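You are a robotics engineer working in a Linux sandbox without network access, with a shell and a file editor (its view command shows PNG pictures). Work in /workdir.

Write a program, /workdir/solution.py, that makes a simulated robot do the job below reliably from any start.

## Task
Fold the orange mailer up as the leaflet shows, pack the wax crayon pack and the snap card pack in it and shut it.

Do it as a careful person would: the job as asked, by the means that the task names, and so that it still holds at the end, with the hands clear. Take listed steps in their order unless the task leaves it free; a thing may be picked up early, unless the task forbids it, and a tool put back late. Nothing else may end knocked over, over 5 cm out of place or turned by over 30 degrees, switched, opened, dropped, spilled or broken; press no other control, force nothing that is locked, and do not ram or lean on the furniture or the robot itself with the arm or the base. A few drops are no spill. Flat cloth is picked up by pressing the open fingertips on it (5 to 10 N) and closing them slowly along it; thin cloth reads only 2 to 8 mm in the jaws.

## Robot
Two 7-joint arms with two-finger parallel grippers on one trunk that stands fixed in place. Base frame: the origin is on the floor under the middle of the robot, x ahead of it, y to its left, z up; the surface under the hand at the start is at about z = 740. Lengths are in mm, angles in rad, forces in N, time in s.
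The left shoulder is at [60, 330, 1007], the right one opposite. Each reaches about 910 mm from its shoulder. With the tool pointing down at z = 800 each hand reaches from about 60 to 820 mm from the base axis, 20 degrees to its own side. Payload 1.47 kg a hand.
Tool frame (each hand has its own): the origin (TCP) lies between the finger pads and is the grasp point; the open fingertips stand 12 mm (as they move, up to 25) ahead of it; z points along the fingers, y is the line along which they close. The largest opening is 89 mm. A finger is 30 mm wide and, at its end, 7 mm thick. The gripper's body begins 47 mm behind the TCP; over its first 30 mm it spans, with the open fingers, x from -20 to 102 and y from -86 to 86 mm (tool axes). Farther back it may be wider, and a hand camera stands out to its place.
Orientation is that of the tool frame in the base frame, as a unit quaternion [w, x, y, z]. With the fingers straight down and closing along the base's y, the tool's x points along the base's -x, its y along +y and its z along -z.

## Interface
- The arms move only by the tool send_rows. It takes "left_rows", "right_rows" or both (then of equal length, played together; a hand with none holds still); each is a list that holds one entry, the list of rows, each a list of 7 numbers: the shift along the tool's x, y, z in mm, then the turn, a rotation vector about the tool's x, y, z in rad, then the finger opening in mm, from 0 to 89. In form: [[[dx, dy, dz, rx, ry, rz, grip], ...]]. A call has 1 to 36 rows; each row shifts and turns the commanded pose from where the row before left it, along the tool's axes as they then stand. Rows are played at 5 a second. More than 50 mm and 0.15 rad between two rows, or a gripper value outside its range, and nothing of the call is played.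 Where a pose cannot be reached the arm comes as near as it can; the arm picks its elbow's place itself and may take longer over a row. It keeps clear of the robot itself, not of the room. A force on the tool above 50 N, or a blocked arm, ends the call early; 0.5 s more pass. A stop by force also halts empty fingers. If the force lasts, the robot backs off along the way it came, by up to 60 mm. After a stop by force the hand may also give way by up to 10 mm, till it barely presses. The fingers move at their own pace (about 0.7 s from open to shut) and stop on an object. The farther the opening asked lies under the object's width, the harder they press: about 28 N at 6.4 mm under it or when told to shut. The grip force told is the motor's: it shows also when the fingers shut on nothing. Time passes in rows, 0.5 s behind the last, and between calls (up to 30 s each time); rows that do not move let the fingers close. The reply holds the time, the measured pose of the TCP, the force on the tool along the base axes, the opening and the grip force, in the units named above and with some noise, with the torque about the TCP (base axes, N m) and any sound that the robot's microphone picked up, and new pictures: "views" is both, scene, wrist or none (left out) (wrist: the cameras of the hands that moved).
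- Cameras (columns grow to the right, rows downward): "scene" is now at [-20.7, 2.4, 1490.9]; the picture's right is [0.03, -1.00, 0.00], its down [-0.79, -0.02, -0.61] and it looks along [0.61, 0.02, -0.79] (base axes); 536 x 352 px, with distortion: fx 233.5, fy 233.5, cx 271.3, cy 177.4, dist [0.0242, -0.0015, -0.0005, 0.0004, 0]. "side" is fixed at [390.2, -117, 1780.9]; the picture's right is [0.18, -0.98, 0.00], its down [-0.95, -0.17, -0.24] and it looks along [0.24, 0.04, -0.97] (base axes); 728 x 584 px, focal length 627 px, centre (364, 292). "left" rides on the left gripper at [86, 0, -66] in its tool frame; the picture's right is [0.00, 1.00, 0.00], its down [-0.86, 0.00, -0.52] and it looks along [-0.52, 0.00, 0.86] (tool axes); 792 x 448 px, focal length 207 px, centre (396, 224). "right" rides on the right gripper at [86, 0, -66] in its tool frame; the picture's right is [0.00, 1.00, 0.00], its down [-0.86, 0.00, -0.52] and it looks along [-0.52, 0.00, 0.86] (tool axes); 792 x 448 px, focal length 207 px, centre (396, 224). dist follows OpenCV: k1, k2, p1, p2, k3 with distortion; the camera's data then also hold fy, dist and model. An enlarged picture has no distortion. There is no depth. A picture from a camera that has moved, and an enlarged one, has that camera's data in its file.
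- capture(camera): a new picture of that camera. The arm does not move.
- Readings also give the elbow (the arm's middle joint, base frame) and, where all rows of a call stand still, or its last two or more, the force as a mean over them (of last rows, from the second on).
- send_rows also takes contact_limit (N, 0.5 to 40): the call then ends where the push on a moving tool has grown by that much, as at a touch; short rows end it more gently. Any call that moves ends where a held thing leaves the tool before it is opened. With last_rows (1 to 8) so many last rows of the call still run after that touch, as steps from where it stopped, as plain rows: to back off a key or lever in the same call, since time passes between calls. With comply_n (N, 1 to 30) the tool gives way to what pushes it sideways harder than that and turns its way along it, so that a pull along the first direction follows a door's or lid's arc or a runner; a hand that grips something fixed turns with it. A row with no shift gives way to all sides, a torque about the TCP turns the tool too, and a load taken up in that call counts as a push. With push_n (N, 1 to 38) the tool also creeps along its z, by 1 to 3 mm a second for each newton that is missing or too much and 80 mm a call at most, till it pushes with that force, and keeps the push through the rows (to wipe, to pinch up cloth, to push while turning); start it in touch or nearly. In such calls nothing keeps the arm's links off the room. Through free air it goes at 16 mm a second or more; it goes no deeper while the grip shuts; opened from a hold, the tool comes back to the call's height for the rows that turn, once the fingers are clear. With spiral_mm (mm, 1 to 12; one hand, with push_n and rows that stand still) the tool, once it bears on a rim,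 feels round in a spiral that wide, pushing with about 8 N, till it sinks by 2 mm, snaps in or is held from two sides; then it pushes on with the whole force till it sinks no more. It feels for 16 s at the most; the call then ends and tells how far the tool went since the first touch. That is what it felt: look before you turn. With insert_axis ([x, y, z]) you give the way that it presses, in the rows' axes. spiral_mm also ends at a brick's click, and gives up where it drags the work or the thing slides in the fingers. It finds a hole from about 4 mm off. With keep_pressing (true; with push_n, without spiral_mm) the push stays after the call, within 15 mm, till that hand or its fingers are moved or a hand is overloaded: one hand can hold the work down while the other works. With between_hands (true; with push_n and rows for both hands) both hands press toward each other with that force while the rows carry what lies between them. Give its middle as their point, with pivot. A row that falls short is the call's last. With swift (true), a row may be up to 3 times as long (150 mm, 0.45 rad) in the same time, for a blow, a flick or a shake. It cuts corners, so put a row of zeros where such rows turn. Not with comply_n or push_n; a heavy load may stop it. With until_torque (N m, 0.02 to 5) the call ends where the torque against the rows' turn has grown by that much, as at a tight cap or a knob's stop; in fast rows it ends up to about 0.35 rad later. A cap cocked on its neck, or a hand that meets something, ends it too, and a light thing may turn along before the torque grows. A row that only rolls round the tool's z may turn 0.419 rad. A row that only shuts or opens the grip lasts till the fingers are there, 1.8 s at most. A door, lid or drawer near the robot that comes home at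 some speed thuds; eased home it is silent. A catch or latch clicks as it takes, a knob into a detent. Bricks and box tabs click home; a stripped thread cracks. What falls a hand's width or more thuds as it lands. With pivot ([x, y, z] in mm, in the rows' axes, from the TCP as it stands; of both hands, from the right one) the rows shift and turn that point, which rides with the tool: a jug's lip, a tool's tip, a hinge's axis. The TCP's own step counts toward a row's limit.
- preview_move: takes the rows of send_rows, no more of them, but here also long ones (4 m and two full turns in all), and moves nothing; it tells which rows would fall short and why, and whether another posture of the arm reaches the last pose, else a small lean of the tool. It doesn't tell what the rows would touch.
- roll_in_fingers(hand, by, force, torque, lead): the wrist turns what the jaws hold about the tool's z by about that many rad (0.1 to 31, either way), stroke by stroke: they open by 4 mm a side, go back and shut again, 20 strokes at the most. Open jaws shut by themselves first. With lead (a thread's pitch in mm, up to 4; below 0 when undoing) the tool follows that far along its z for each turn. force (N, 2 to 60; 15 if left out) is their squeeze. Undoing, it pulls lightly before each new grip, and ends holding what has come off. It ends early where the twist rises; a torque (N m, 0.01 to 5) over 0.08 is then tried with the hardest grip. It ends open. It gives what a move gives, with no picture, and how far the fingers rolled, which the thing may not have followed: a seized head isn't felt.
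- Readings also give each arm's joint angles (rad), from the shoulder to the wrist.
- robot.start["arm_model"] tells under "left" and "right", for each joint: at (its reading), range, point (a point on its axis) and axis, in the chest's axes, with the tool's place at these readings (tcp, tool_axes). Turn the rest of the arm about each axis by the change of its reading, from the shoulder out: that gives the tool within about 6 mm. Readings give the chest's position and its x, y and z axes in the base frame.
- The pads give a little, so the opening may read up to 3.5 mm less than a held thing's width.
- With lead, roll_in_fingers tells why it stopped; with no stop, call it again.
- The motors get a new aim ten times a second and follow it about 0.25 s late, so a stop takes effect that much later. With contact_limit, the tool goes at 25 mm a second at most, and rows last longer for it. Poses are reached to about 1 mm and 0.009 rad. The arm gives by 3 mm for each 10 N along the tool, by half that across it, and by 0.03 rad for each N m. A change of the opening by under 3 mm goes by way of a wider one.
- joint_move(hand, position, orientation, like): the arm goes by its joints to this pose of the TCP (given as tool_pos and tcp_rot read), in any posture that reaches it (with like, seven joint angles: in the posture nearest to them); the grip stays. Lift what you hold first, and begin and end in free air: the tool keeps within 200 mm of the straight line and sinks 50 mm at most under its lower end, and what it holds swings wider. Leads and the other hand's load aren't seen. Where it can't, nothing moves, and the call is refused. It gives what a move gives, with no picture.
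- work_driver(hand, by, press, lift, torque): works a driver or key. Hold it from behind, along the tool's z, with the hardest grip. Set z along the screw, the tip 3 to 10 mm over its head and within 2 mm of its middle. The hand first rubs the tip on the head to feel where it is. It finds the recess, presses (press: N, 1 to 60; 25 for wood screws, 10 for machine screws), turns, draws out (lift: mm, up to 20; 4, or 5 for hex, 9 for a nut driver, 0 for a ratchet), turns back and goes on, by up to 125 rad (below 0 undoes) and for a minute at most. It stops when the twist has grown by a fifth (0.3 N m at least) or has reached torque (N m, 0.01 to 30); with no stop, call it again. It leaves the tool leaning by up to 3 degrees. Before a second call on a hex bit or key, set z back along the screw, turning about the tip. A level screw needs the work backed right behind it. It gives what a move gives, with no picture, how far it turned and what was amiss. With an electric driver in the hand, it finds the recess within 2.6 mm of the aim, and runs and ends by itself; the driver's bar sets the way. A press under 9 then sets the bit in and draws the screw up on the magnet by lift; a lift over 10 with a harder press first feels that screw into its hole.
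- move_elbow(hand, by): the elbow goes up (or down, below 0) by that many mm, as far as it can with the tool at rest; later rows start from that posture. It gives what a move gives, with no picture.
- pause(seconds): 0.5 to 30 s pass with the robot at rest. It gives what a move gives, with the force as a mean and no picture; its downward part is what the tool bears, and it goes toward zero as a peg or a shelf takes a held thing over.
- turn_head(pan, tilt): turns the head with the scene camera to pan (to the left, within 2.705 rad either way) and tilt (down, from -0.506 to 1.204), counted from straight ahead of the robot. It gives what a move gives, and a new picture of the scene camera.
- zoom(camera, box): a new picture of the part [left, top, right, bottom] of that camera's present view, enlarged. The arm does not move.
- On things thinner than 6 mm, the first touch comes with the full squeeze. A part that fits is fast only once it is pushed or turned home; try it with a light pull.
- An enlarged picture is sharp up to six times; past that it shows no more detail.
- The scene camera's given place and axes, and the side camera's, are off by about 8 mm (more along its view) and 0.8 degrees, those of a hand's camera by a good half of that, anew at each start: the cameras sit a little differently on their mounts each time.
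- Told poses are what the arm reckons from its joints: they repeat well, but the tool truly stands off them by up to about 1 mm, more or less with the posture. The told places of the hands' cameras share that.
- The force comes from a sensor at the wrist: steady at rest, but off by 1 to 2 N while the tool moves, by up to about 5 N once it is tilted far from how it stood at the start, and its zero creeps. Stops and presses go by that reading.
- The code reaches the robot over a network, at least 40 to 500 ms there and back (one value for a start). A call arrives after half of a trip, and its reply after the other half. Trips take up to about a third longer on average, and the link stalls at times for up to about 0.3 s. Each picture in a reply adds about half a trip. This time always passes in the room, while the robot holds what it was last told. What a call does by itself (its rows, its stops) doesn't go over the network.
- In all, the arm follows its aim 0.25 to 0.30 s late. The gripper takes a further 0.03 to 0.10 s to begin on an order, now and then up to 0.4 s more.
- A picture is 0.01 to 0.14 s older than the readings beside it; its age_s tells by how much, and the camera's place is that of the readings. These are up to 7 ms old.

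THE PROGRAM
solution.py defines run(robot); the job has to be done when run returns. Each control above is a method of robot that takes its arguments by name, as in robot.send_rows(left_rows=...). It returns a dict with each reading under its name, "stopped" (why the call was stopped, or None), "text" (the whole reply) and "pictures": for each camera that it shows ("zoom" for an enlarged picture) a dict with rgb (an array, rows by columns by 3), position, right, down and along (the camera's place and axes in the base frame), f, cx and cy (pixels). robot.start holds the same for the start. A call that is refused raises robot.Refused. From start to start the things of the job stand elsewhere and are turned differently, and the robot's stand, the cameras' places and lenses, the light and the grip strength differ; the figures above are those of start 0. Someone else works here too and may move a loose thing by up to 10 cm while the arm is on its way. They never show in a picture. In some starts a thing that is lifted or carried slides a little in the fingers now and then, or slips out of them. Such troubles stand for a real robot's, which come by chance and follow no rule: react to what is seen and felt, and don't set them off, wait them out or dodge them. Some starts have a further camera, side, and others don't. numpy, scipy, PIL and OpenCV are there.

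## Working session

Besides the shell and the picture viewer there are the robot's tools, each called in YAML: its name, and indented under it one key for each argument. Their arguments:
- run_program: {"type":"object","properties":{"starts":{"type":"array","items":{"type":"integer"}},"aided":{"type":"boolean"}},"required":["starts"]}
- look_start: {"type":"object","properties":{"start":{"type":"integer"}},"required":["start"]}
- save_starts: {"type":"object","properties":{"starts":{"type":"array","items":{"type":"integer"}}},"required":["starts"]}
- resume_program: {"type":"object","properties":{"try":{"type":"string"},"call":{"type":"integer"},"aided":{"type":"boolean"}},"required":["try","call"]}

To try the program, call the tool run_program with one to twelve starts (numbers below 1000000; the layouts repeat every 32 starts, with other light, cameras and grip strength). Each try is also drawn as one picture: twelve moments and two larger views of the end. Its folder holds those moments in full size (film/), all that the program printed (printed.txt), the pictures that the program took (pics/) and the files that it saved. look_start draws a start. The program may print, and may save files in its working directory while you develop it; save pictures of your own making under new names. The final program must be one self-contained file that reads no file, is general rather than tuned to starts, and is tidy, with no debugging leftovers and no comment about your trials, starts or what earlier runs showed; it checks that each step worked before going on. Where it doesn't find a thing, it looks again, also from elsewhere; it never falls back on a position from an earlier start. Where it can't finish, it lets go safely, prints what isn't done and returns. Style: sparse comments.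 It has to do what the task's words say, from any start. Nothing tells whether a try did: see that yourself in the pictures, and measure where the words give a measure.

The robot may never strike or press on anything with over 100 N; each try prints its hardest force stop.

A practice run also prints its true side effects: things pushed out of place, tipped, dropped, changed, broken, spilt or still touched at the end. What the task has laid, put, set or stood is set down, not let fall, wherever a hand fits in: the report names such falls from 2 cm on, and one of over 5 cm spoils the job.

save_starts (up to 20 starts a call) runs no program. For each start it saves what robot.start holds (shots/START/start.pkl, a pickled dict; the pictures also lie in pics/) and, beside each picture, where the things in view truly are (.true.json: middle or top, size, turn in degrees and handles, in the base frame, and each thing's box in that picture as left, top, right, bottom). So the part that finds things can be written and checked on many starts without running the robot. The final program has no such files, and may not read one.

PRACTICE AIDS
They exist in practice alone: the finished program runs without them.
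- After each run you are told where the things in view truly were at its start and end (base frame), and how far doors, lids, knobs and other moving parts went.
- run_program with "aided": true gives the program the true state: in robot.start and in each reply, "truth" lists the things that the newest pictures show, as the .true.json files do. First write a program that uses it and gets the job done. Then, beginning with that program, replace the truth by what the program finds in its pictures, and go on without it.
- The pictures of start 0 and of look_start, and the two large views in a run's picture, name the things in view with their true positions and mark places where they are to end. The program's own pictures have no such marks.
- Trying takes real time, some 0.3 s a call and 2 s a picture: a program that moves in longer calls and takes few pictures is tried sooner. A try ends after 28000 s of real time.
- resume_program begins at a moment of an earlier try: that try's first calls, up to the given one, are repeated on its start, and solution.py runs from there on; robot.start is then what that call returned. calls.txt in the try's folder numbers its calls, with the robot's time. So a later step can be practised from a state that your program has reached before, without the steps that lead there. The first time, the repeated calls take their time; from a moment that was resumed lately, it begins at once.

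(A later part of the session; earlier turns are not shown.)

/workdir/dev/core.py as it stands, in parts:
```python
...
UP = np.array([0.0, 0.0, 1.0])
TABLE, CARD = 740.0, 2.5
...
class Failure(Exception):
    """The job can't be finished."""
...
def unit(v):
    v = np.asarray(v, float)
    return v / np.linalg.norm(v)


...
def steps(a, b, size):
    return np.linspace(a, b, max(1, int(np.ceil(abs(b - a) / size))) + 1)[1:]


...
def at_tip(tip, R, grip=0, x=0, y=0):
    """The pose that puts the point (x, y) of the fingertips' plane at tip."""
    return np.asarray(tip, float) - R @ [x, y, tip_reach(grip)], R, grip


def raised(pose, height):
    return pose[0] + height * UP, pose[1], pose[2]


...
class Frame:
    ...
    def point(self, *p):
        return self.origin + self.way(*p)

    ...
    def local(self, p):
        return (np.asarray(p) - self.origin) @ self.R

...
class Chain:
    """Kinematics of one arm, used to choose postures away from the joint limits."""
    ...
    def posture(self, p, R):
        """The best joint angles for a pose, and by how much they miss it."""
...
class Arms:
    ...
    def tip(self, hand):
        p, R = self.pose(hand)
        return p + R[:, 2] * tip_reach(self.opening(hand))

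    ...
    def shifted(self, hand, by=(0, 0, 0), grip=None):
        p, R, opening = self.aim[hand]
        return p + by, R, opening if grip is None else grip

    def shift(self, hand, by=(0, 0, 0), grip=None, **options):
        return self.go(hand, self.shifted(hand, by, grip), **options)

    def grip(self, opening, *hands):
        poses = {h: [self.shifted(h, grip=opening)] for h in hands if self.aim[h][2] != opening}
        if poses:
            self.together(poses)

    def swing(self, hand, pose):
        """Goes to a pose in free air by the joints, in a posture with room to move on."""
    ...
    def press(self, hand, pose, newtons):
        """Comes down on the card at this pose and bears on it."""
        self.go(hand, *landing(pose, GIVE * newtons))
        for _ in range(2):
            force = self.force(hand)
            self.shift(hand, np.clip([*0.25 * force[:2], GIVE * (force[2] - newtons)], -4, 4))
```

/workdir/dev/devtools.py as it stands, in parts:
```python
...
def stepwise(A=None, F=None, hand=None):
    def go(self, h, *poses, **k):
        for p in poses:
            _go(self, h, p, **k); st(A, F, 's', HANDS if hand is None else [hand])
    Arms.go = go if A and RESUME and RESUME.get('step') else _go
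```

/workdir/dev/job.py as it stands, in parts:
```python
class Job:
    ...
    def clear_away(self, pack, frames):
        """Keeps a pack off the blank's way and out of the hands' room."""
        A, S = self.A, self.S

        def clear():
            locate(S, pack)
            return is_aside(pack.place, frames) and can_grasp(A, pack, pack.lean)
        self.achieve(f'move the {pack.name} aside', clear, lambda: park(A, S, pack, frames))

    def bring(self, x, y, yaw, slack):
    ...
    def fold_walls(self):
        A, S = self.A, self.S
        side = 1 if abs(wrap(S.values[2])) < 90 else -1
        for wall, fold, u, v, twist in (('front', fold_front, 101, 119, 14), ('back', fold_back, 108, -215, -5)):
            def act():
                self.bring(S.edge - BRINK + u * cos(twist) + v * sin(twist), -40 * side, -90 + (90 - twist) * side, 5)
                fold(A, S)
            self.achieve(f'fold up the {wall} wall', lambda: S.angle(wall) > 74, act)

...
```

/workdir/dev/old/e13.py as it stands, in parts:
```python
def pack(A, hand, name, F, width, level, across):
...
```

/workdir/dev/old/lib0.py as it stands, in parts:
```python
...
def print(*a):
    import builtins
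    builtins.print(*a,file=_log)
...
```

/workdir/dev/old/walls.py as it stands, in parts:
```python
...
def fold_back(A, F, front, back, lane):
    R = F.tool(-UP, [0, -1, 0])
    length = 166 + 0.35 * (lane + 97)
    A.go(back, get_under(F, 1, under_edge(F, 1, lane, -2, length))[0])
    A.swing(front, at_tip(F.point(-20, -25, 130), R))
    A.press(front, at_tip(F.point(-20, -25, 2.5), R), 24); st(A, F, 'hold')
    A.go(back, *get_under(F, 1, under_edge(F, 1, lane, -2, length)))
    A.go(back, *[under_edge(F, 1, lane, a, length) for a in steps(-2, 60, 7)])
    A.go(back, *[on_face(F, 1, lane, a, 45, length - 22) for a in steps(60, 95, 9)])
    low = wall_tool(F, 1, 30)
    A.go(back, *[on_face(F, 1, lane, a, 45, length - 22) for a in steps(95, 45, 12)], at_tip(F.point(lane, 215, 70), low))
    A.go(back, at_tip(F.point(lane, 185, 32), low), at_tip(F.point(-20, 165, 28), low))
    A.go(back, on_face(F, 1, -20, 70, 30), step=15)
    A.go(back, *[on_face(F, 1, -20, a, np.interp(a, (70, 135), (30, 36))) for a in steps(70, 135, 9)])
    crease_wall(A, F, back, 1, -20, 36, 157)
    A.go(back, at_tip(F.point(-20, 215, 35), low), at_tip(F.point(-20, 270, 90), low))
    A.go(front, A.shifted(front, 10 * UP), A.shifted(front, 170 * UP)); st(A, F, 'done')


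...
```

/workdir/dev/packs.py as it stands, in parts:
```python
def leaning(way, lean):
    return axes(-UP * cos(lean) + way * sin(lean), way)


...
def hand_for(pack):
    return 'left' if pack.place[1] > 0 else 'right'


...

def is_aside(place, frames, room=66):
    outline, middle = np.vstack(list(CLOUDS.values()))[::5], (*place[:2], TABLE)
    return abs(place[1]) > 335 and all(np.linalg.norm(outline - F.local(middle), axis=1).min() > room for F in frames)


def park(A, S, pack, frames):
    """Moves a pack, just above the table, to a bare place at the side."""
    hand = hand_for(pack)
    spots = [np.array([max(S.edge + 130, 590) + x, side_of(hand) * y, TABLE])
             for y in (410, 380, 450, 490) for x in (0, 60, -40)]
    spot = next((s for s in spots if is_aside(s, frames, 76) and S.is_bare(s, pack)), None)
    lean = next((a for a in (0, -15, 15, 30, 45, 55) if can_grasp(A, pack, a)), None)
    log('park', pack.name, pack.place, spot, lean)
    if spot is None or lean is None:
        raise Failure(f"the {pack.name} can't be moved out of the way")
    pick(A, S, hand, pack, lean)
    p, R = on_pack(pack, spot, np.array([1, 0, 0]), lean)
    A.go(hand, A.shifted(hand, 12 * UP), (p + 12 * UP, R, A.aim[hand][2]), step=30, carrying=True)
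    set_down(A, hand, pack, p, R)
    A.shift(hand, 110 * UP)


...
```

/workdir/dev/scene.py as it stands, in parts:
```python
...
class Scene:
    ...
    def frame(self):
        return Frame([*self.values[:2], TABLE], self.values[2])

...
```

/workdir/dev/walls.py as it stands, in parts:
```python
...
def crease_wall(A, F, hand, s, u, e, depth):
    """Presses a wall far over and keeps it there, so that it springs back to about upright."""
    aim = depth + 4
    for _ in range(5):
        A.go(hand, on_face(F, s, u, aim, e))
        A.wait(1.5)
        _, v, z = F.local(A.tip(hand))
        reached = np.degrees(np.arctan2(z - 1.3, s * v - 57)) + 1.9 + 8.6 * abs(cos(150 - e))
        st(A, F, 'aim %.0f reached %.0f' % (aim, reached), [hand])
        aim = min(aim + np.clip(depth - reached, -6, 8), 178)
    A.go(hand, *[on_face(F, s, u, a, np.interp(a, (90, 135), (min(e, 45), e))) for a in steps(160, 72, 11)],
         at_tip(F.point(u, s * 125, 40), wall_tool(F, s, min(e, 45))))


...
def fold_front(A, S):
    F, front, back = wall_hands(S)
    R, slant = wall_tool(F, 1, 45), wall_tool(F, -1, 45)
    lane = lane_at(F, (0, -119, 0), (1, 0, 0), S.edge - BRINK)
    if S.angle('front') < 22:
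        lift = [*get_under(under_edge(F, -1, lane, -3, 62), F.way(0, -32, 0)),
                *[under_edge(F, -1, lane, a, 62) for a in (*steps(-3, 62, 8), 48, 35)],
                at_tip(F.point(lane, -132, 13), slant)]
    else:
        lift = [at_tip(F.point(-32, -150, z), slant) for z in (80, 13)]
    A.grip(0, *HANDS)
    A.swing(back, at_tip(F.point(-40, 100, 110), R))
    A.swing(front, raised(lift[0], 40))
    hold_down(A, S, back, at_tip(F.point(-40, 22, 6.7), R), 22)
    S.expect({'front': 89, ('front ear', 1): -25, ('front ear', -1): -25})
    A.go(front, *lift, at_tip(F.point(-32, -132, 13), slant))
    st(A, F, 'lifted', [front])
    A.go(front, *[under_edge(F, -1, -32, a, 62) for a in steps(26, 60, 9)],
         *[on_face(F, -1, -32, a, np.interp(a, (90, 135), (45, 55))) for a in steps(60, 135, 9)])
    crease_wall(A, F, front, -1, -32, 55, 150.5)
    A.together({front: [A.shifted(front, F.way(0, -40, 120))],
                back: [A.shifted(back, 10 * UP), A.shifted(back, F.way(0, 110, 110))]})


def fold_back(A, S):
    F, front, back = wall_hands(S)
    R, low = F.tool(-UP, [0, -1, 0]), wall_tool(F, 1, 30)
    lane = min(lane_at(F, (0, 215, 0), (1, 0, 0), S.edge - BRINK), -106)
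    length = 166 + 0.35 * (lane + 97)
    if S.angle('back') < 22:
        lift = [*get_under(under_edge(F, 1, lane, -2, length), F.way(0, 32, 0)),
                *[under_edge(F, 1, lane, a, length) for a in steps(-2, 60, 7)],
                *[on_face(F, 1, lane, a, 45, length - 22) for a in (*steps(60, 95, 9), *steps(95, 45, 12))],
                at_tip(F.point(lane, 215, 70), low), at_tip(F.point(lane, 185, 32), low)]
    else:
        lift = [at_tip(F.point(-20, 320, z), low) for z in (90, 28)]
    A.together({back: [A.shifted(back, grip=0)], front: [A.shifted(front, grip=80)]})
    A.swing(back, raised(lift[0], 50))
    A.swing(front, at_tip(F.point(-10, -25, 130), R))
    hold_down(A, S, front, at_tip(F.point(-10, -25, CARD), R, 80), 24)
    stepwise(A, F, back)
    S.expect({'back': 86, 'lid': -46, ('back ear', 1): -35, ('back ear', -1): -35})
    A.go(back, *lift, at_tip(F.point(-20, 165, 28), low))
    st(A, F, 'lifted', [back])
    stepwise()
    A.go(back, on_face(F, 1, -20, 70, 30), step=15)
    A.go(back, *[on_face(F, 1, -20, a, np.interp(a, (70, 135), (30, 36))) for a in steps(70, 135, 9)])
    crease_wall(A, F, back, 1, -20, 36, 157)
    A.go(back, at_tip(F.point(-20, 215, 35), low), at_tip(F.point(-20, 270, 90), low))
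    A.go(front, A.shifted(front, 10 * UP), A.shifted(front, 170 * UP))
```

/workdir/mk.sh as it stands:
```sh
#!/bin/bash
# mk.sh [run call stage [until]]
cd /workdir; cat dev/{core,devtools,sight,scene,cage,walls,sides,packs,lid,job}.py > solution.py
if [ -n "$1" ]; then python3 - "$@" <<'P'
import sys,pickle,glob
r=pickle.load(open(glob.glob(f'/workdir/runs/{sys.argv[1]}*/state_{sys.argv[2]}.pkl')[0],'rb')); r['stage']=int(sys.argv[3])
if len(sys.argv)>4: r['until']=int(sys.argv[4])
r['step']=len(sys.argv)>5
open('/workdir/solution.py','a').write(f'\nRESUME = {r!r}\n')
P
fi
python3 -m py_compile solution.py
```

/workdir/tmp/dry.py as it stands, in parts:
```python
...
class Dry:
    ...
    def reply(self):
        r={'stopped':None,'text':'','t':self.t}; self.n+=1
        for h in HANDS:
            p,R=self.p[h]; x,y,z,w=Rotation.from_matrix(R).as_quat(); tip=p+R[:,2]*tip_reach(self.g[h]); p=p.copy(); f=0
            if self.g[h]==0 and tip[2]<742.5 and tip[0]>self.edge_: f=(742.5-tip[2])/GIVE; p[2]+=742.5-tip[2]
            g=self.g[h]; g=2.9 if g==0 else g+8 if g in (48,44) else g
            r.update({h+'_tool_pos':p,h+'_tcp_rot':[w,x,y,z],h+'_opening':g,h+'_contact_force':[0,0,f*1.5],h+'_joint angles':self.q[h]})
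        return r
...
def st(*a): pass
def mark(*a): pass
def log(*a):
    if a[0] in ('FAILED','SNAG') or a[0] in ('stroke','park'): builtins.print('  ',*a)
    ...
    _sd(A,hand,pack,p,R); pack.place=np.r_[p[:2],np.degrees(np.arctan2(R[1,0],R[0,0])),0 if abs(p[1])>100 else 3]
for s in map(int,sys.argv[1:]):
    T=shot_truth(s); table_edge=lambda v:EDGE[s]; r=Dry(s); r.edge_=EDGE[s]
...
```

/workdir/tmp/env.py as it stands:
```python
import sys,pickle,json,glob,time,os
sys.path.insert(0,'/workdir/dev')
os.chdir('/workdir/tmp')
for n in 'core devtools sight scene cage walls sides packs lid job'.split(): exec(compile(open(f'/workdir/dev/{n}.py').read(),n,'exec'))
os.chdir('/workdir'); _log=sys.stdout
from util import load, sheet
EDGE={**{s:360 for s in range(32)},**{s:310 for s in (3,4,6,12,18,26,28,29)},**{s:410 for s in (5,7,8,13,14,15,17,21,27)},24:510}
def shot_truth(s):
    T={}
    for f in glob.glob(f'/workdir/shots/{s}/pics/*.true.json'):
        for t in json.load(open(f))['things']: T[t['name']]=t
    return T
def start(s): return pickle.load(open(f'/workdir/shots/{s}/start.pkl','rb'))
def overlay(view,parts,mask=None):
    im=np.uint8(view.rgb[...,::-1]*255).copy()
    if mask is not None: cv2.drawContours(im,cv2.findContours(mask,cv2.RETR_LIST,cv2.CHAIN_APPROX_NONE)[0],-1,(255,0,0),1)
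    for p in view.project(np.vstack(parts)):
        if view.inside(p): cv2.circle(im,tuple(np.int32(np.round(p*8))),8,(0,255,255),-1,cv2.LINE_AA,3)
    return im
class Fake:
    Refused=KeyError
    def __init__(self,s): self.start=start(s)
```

```bash
cd /workdir && python3 - <<'P'
def sub(f,a,b,n=1):
    s=open(f).read(); assert s.count(a)>=1,(f,a); open(f,'w').write(s.replace(a,b) if n==0 else s.replace(a,b,n))
sub('dev/walls.py',"front: [A.shifted(front, grip=80)]","front: [A.shifted(front, grip=89)]")
sub('dev/walls.py',"at_tip(F.point(-10, -25, 130), R)","at_tip(F.point(-20, -25, 130), R)")
sub('dev/walls.py',"at_tip(F.point(-10, -25, CARD), R, 80)","at_tip(F.point(-20, -25, CARD), R, 89)")
sub('dev/walls.py',"at_tip(F.point(lane, 215, 70), low), at_tip(F.point(lane, 185, 32), low)]","*[at_tip(F.point(u, 215, z), low) for u, z in ((lane, 70), (lane, 27), (-20, 27))]]")
sub('dev/walls.py',"(*steps(60, 95, 9), *steps(95, 45, 12))","(*steps(60, 99, 9), 99, 99, *steps(99, 45, 12))")
sub('dev/walls.py',"crease_wall(A, F, back, 1, -20, 36, 157)","crease_wall(A, F, back, 1, -20, 36, 164)")
sub('dev/walls.py',"crease_wall(A, F, front, -1, -32, 55, 150.5)","crease_wall(A, F, front, -1, -32, 55, 152.5)")
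sub('dev/walls.py',"-6, 8), 178)","-6, 8), 186)")
sub('dev/job.py',"(('front', fold_front, 101, 119, 14), ('back', fold_back, 108, -215, -5))","(('front', fold_front, 99, 119, 12), ('back', fold_back, 110, -215, -4))")
sub('dev/job.py',"-40 * side, -90 + (90 - twist)","Y0[wall] * side, -90 + (90 - twist)")
s=open('tmp/dry.py').read()
s=s.replace("for s in map(int,sys.argv[1:]):","RESUME=None; Y0=eval(os.environ.get('Y0','None'))\nfor s in map(int,sys.argv[1:]):").replace("def mark(*a): pass","def mark(*a): pass\ndef stepwise(*a): pass")
open('tmp/dry.py','w').write(s)
P
for y in "-170,-40" "-200,-100" "90,0" "130,40"; do echo $y; Y0="dict(zip(('front','back'),($y)))" python3 tmp/dry.py 3 4 2>&1 | grep -v "^  " | cut -c1-400; done; sed -n 68,71p dev/walls.py; sed -n 90,100p dev/walls.py
```

```text
-170,-40
3 edge 310 t=246 calls 113 watch:91 r dip0 off186; fold_back:93 l q4;  l q4
4 edge 310 t=222 calls 103 fold_back:93 r q4;  r q4
-200,-100
3 edge 310 t=245 calls 113 watch:91 r dip0 off186; fold_back:93 l q4;  l q4
4 edge 310 t=221 calls 103 fold_back:93 r q4;  r q4
90,0
3 edge 310 t=246 calls 117 watch:91 r dip0 off186; fold_front:68 r dip0 off126
4 edge 310 t=242 calls 116 fold_front:68 l dip0 off126
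130,40
3 edge 310 t=247 calls 117 watch:91 r dip0 off186; fold_front:68 r dip0 off139
4 edge 310 t=243 calls 116 fold_front:68 l dip0 off139
    A.swing(front, raised(lift[0], 40))
    hold_down(A, S, back, at_tip(F.point(-40, 22, 6.7), R), 22)
    S.expect({'front': 89, ('front ear', 1): -25, ('front ear', -1): -25})
    A.go(front, *lift, at_tip(F.point(-32, -132, 13), slant))
    else:
        lift = [at_tip(F.point(-20, 320, z), low) for z in (90, 28)]
    A.together({back: [A.shifted(back, grip=0)], front: [A.shifted(front, grip=89)]})
    A.swing(back, raised(lift[0], 50))
    A.swing(front, at_tip(F.point(-20, -25, 130), R))
    hold_down(A, S, front, at_tip(F.point(-20, -25, CARD), R, 89), 24)
    stepwise(A, F, back)
    S.expect({'back': 86, 'lid': -46, ('back ear', 1): -35, ('back ear', -1): -35})
    A.go(back, *lift, at_tip(F.point(-20, 165, 28), low))
    st(A, F, 'lifted', [back])
    stepwise()
```

```bash
cd /workdir && python3 - <<'P'
def sub(f,a,b,n=1):
    s=open(f).read(); assert s.count(a)>=1,(f,a); open(f,'w').write(s.replace(a,b) if n==0 else s.replace(a,b,n))
s=open('dev/job.py').read()
a=s.index("        for wall, fold, u, v, twist in"); b=s.index("                fold(A, S)")
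s=s[:a]+'''        aside = np.interp(S.edge, (310, 360), (-165, -40))  # a near wrist has to stay beside its shoulder
        for wall, fold, x, y, twist in (('front', fold_front, 86, aside, 12), ('back', fold_back, 89, 0, -4)):
            def act():
                self.bring(S.edge + x, y * side, -90 + (90 - twist) * side, 5)
'''+s[b:]
open('dev/job.py','w').write(s)
sub('dev/job.py',"is_aside(pack.place, frames)","is_aside(S, pack.place, frames)")
sub('dev/packs.py',"def is_aside(place, frames, room=66):","def is_aside(S, place, frames, room=66):")
sub('dev/packs.py',"    return abs(place[1]) > 335 and all(np.linalg.norm(outline - F.local(middle), axis=1).min() > room for F in frames)",
"    return (abs(place[1]) > (335 if place[0] > S.edge + 120 else 450)\n            and all(np.linalg.norm(outline - F.local(middle), axis=1).min() > room for F in frames))")
sub('dev/packs.py',"is_aside(s, frames, 76)","is_aside(S, s, frames, 76)")
sub('dev/packs.py',"max(S.edge + 130, 590)","max(S.edge + 135, 590)")
P
./mk.sh; (python3 tmp/dry.py $(seq 0 15) > tmp/d1.txt 2>&1 &  python3 tmp/dry.py $(seq 16 31) > tmp/d2.txt 2>&1; wait); cat tmp/d1.txt tmp/d2.txt | sed -E 's/watch:91 . dip0 off[0-9]+;? ?//g' | awk '/stroke/{n++;next} /park/&&/^  /{p++;next} {print $0, "strokes",n,"parks",p;n=0;p=0}' | cut -c1-200
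```

```text
   SNAG fold up the back wall the finger doesn't bear on the mailer's floor strokes 1 parks 1
   SNAG fold up the back wall the finger doesn't bear on the mailer's floor strokes 0 parks 0
   SNAG fold up the back wall the finger doesn't bear on the mailer's floor strokes 0 parks 0
   FAILED failed to fold up the back wall strokes 0 parks 0
0 edge 360 t=220 calls 103  strokes 0 parks 0
   SNAG fold up the back wall the finger doesn't bear on the mailer's floor strokes 1 parks 2
   SNAG fold up the back wall the finger doesn't bear on the mailer's floor strokes 0 parks 0
   SNAG fold up the back wall the finger doesn't bear on the mailer's floor strokes 0 parks 0
   FAILED failed to fold up the back wall strokes 0 parks 0
1 edge 360 t=245 calls 116  strokes 0 parks 0
   SNAG fold up the back wall the finger doesn't bear on the mailer's floor strokes 1 parks 2
   SNAG fold up the back wall the finger doesn't bear on the mailer's floor strokes 0 parks 0
   SNAG fold up the back wall the finger doesn't bear on the mailer's floor strokes 0 parks 0
   FAILED failed to fold up the back wall strokes 0 parks 0
2 edge 360 t=242 calls 116 watch:91 r dip25 off35 strokes 0 parks 0
   SNAG fold up the back wall the finger doesn't bear on the mailer's floor strokes 2 parks 1
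   SNAG fold up the back wall the finger doesn't bear on the mailer's floor strokes 0 parks 0
   SNAG fold up the back wall the finger doesn't bear on the mailer's floor strokes 0 parks 0
   FAILED failed to fold up the back wall strokes 0 parks 0
3 edge 310 t=246 calls 113  strokes 0 parks 0
   SNAG fold up the back wall the finger doesn't bear on the mailer's floor strokes 1 parks 1
   SNAG fold up the back wall the finger doesn't bear on the mailer's floor strokes 0 parks 0
   SNAG fold up the back wall the finger doesn't bear on the mailer's floor strokes 0 parks 0
   FAILED failed to fold up the back wall strokes 0 parks 0
4 edge 310 t=222 calls 103  strokes 0 parks 0
   SNAG fold up the back wall the finger doesn't bear on the mailer's floor strokes 1 parks 2
   SNAG fold up the back wall the finger doesn't bear on the mailer's floor strokes 0 parks 0
   SNAG fold up the back wall the finger doesn't bear on the mailer's floor strokes 0 parks 0
   FAILED failed to fold up the back wall strokes 0 parks 0
5 edge 410 t=241 calls 116  strokes 0 parks 0
   SNAG fold up the back wall the finger doesn't bear on the mailer's floor strokes 2 parks 1
   SNAG fold up the back wall the finger doesn't bear on the mailer's floor strokes 0 parks 0
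   SNAG fold up the back wall the finger doesn't bear on the mailer's floor strokes 0 parks 0
   FAILED failed to fold up the back wall strokes 0 parks 0
6 edge 310 t=244 calls 112  strokes 0 parks 0
   SNAG fold up the back wall the finger doesn't bear on the mailer's floor strokes 1 parks 0
   SNAG fold up the back wall the finger doesn't bear on the mailer's floor strokes 0 parks 0
   SNAG fold up the back wall the finger doesn't bear on the mailer's floor strokes 0 parks 0
   FAILED failed to fold up the back wall strokes 0 parks 0
7 edge 410 t=196 calls 89  strokes 0 parks 0
   SNAG fold up the back wall the finger doesn't bear on the mailer's floor strokes 1 parks 1
   SNAG fold up the back wall the finger doesn't bear on the mailer's floor strokes 0 parks 0
   SNAG fold up the back wall the finger doesn't bear on the mailer's floor strokes 0 parks 0
   FAILED failed to fold up the back wall strokes 0 parks 0
8 edge 410 t=223 calls 104  strokes 0 parks 0
   SNAG fold up the back wall the finger doesn't bear on the mailer's floor strokes 1 parks 1
   SNAG fold up the back wall the finger doesn't bear on the mailer's floor strokes 0 parks 0
   SNAG fold up the back wall the finger doesn't bear on the mailer's floor strokes 0 parks 0
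   FAILED failed to fold up the back wall strokes 0 parks 0
9 edge 360 t=220 calls 103  strokes 0 parks 0
   SNAG fold up the back wall the finger doesn't bear on the mailer's floor strokes 1 parks 1
   SNAG fold up the back wall the finger doesn't bear on the mailer's floor strokes 0 parks 0
   SNAG fold up the back wall the finger doesn't bear on the mailer's floor strokes 0 parks 0
   FAILED failed to fold up the back wall strokes 0 parks 0
10 edge 360 t=222 calls 103  strokes 0 parks 0
   SNAG fold up the back wall the finger doesn't bear on the mailer's floor strokes 1 parks 1
   SNAG fold up the back wall the finger doesn't bear on the mailer's floor strokes 0 parks 0
   SNAG fold up the back wall the finger doesn't bear on the mailer's floor strokes 0 parks 0
   FAILED failed to fold up the back wall strokes 0 parks 0
11 edge 360 t=219 calls 103  strokes 0 parks 0
   SNAG fold up the back wall the finger doesn't bear on the mailer's floor strokes 1 parks 2
   SNAG fold up the back wall the finger doesn't bear on the mailer's floor strokes 0 parks 0
   SNAG fold up the back wall the finger doesn't bear on the mailer's floor strokes 0 parks 0
   FAILED failed to fold up the back wall strokes 0 parks 0
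12 edge 310 t=246 calls 116  strokes 0 parks 0
   SNAG fold up the back wall the finger doesn't bear on the mailer's floor strokes 1 parks 1
   SNAG fold up the back wall the finger doesn't bear on the mailer's floor strokes 0 parks 0
   SNAG fold up the back wall the finger doesn't bear on the mailer's floor strokes 0 parks 0
   FAILED failed to fold up the back wall strokes 0 parks 0
13 edge 410 t=223 calls 104  strokes 0 parks 0
   SNAG fold up the back wall the finger doesn't bear on the mailer's floor strokes 1 parks 1
   SNAG fold up the back wall the finger doesn't bear on the mailer's floor strokes 0 parks 0
   SNAG fold up the back wall the finger doesn't bear on the mailer's floor strokes 0 parks 0
   FAILED failed to fold up the back wall strokes 0 parks 0
14 edge 410 t=223 calls 103  strokes 0 parks 0
   SNAG fold up the back wall the finger doesn't bear on the mailer's floor strokes 1 parks 2
   SNAG fold up the back wall the finger doesn't bear on the mailer's floor strokes 0 parks 0
   SNAG fold up the back wall the finger doesn't bear on the mailer's floor strokes 0 parks 0
   FAILED failed to fold up the back wall strokes 0 parks 0
15 edge 410 t=244 calls 116  strokes 0 parks 0
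   SNAG fold up the back wall the finger doesn't bear on the mailer's floor strokes 1 parks 1
   SNAG fold up the back wall the finger doesn't bear on the mailer's floor strokes 0 parks 0
   SNAG fold up the back wall the finger doesn't bear on the mailer's floor strokes 0 parks 0
   FAILED failed to fold up the back wall strokes 0 parks 0
16 edge 360 t=220 calls 103  strokes 0 parks 0
   SNAG fold up the back wall the finger doesn't bear on the mailer's floor strokes 1 parks 1
   SNAG fold up the back wall the finger doesn't bear on the mailer's floor strokes 0 parks 0
   SNAG fold up the back wall the finger doesn't bear on the mailer's floor strokes 0 parks 0
   FAILED failed to fold up the back wall strokes 0 parks 0
17 edge 410 t=218 calls 103  strokes 0 parks 0
   SNAG fold up the back wall the finger doesn't bear on the mailer's floor strokes 1 parks 2
   SNAG fold up the back wall the finger doesn't bear on the mailer's floor strokes 0 parks 0
   SNAG fold up the back wall the finger doesn't bear on the mailer's floor strokes 0 parks 0
   FAILED failed to fold up the back wall strokes 0 parks 0
18 edge 310 t=241 calls 116  strokes 0 parks 0
   SNAG fold up the back wall the finger doesn't bear on the mailer's floor strokes 1 parks 1
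   SNAG fold up the back wall the finger doesn't bear on the mailer's floor strokes 0 parks 0
   SNAG fold up the back wall the finger doesn't bear on the mailer's floor strokes 0 parks 0
   FAILED failed to fold up the back wall strokes 0 parks 0
19 edge 360 t=218 calls 103 watch:91 r dip51 off69 strokes 0 parks 0
   SNAG fold up the back wall the finger doesn't bear on the mailer's floor strokes 1 parks 2
   SNAG fold up the back wall the finger doesn't bear on the mailer's floor strokes 0 parks 0
   SNAG fold up the back wall the finger doesn't bear on the mailer's floor strokes 0 parks 0
   FAILED failed to fold up the back wall strokes 0 parks 0
20 edge 360 t=242 calls 116  strokes 0 parks 0
   SNAG fold up the back wall the finger doesn't bear on the mailer's floor strokes 1 parks 1
   SNAG fold up the back wall the finger doesn't bear on the mailer's floor strokes 0 parks 0
   SNAG fold up the back wall the finger doesn't bear on the mailer's floor strokes 0 parks 0
   FAILED failed to fold up the back wall strokes 0 parks 0
21 edge 410 t=227 calls 104  strokes 0 parks 0
   SNAG fold up the back wall the finger doesn't bear on the mailer's floor strokes 1 parks 1
   SNAG fold up the back wall the finger doesn't bear on the mailer's floor strokes 0 parks 0
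   SNAG fold up the back wall the finger doesn't bear on the mailer's floor strokes 0 parks 0
   FAILED failed to fold up the back wall strokes 0 parks 0
22 edge 360 t=220 calls 103  strokes 0 parks 0
   SNAG fold up the back wall the finger doesn't bear on the mailer's floor strokes 1 parks 2
   SNAG fold up the back wall the finger doesn't bear on the mailer's floor strokes 0 parks 0
   SNAG fold up the back wall the finger doesn't bear on the mailer's floor strokes 0 parks 0
   FAILED failed to fold up the back wall strokes 0 parks 0
23 edge 360 t=240 calls 116  strokes 0 parks 0
   SNAG fold up the back wall the finger doesn't bear on the mailer's floor strokes 2 parks 2
   SNAG fold up the back wall the finger doesn't bear on the mailer's floor strokes 0 parks 0
   SNAG fold up the back wall the finger doesn't bear on the mailer's floor strokes 0 parks 0
   FAILED failed to fold up the back wall strokes 0 parks 0
24 edge 510 t=265 calls 125 park:92 r sing strokes 0 parks 0
   SNAG fold up the back wall the finger doesn't bear on the mailer's floor strokes 1 parks 1
   SNAG fold up the back wall the finger doesn't bear on the mailer's floor strokes 0 parks 0
   SNAG fold up the back wall the finger doesn't bear on the mailer's floor strokes 0 parks 0
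   FAILED failed to fold up the back wall strokes 0 parks 0
25 edge 360 t=222 calls 103  strokes 0 parks 0
   SNAG fold up the back wall the finger doesn't bear on the mailer's floor strokes 1 parks 1
   SNAG fold up the back wall the finger doesn't bear on the mailer's floor strokes 0 parks 0
   SNAG fold up the back wall the finger doesn't bear on the mailer's floor strokes 0 parks 0
   FAILED failed to fold up the back wall strokes 0 parks 0
26 edge 310 t=223 calls 104  strokes 0 parks 0
   SNAG fold up the back wall the finger doesn't bear on the mailer's floor strokes 1 parks 1
   SNAG fold up the back wall the finger doesn't bear on the mailer's floor strokes 0 parks 0
   SNAG fold up the back wall the finger doesn't bear on the mailer's floor strokes 0 parks 0
   FAILED failed to fold up the back wall strokes 0 parks 0
27 edge 410 t=221 calls 103  strokes 0 parks 0
   SNAG fold up the back wall the finger doesn't bear on the mailer's floor strokes 1 parks 2
   SNAG fold up the back wall the finger doesn't bear on the mailer's floor strokes 0 parks 0
   SNAG fold up the back wall the finger doesn't bear on the mailer's floor strokes 0 parks 0
   FAILED failed to fold up the back wall strokes 0 parks 0
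28 edge 310 t=245 calls 116  strokes 0 parks 0
   SNAG fold up the back wall the finger doesn't bear on the mailer's floor strokes 2 parks 1
   SNAG fold up the back wall the finger doesn't bear on the mailer's floor strokes 0 parks 0
   SNAG fold up the back wall the finger doesn't bear on the mailer's floor strokes 0 parks 0
   FAILED failed to fold up the back wall strokes 0 parks 0
29 edge 310 t=243 calls 112  strokes 0 parks 0
   SNAG fold up the back wall the finger doesn't bear on the mailer's floor strokes 1 parks 2
   SNAG fold up the back wall the finger doesn't bear on the mailer's floor strokes 0 parks 0
   SNAG fold up the back wall the finger doesn't bear on the mailer's floor strokes 0 parks 0
   FAILED failed to fold up the back wall strokes 0 parks 0
30 edge 360 t=243 calls 116  strokes 0 parks 0
   SNAG fold up the back wall the finger doesn't bear on the mailer's floor strokes 1 parks 1
   SNAG fold up the back wall the finger doesn't bear on the mailer's floor strokes 0 parks 0
   SNAG fold up the back wall the finger doesn't bear on the mailer's floor strokes 0 parks 0
   FAILED failed to fold up the back wall strokes 0 parks 0
31 edge 360 t=218 calls 103  strokes 0 parks 0
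```

```bash
cd /workdir && python3 - <<'P'
def sub(f,a,b,n=1):
    s=open(f).read(); assert s.count(a)>=1,(f,a); open(f,'w').write(s.replace(a,b) if n==0 else s.replace(a,b,n))
sub('tmp/dry.py',"if self.g[h]==0 and tip[2]<742.5","if self.g[h] in (0,89) and tip[2]<742.5")
sub('dev/packs.py','''def park(A, S, pack, frames):
''','''def draw_near(A, S, pack):
    """Drags a pack that lies too far away to be grasped, with a fingertip on its top."""
    hand, top = hand_for(pack), np.array([*pack.place[:2], TABLE + pack.size[2]])
    way = unit((top - A.chains[hand].points[0]) * (1, 1, 0))
    pose = at_tip(top - 12 * way, leaning(way, 62), x=-15)
    A.grip(0, hand)
    A.swing(hand, raised(pose, 70))
    A.press(hand, pose, 7)
    st(A, S.frame(), 'drag', [hand])
    A.shift(hand, -100 * way, step=15)
    A.shift(hand, 90 * UP)


def park(A, S, pack, frames):
''')
sub('dev/packs.py','''    if spot is None or lean is None:
        raise Failure(f"the {pack.name} can't be moved out of the way")
''','''    if lean is None:
        return draw_near(A, S, pack)
    if spot is None:
        raise Failure(f'there is no room for the {pack.name} at the side')
''')
sub('dev/job.py',"lambda: park(A, S, pack, frames))","lambda: park(A, S, pack, frames), 5)")
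P
cat > tmp/dryall.sh <<'E'
cd /workdir; (python3 tmp/dry.py $(seq 0 15) > tmp/d1.txt 2>&1 &  python3 tmp/dry.py $(seq 16 31) > tmp/d2.txt 2>&1; wait); cat tmp/d1.txt tmp/d2.txt | sed -E 's/watch:[0-9]+ . dip0 off[0-9]+;? ?//g; s/ edge [0-9]+ t=[0-9]+ calls [0-9]+//' | awk '/stroke/{n++;next} /park/&&/^  /{p++;next} /SNAG/{next} {printf "%s s%d p%d | ", $0,n,p;n=0;p=0}' | cut -c1-3000
E
./mk.sh; bash tmp/dryall.sh; python3 - <<'P'
exec(open('/workdir/tmp/env.py').read())
c=Chain(start(24),'right')
for r in (860,880,900,920,940):
    way=unit([864,192,0]); top=np.r_[c.points[0][:2],759]+r*way
    print(r,[ (l,[round(c.posture(*raised(at_tip(top-12*way,leaning(way,l),x=-15),h)[:2])[1]*300,1) for h in (0,70)]) for l in (55,62,70)])
P
```

```text
0  s1 p1 | 1  s1 p2 | 2 watch:91 r dip25 off35 s1 p2 | 3 fold_back:98 l q4 s2 p1 | 4  s1 p1 | 5  s1 p2 | 6  s2 p1 | 7  s1 p0 | 8  s1 p1 | 9  s1 p1 | 10  s1 p1 | 11  s1 p1 | 12 fold_back:98 r q4 s1 p2 | 13  s1 p1 | 14  s1 p1 | 15  s1 p2 | 16  s1 p1 | 17  s1 p1 | 18  s1 p2 | 19 watch:91 r dip51 off69 s1 p1 | 20  s1 p2 | 21  s1 p1 | 22  s1 p1 | 23  s1 p2 | 24 park:107 r sing; tuck_wings:58 l sing; tuck_wings:58 r sing s2 p2 | 25  s1 p1 | 26 fold_back:98 l q4 s1 p1 | 27  s1 p1 | 28  s1 p2 | 29  s2 p1 | 30  s1 p2 | 31  s1 p1 | 
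860 [(55, [np.float64(0.0), np.float64(0.0)]), (62, [np.float64(0.0), np.float64(0.0)]), (70, [np.float64(0.0), np.float64(0.0)])]
880 [(55, [np.float64(0.0), np.float64(0.0)]), (62, [np.float64(0.0), np.float64(0.0)]), (70, [np.float64(0.0), np.float64(0.0)])]
900 [(55, [np.float64(0.0), np.float64(0.0)]), (62, [np.float64(0.0), np.float64(0.0)]), (70, [np.float64(0.2), np.float64(0.0)])]
920 [(55, [np.float64(17.5), np.float64(6.8)]), (62, [np.float64(14.7), np.float64(0.1)]), (70, [np.float64(20.3), np.float64(0.2)])]
940 [(55, [np.float64(38.3), np.float64(31.3)]), (62, [np.float64(121.8), np.float64(19.7)]), (70, [np.float64(101.9), np.float64(19.5)])]
```

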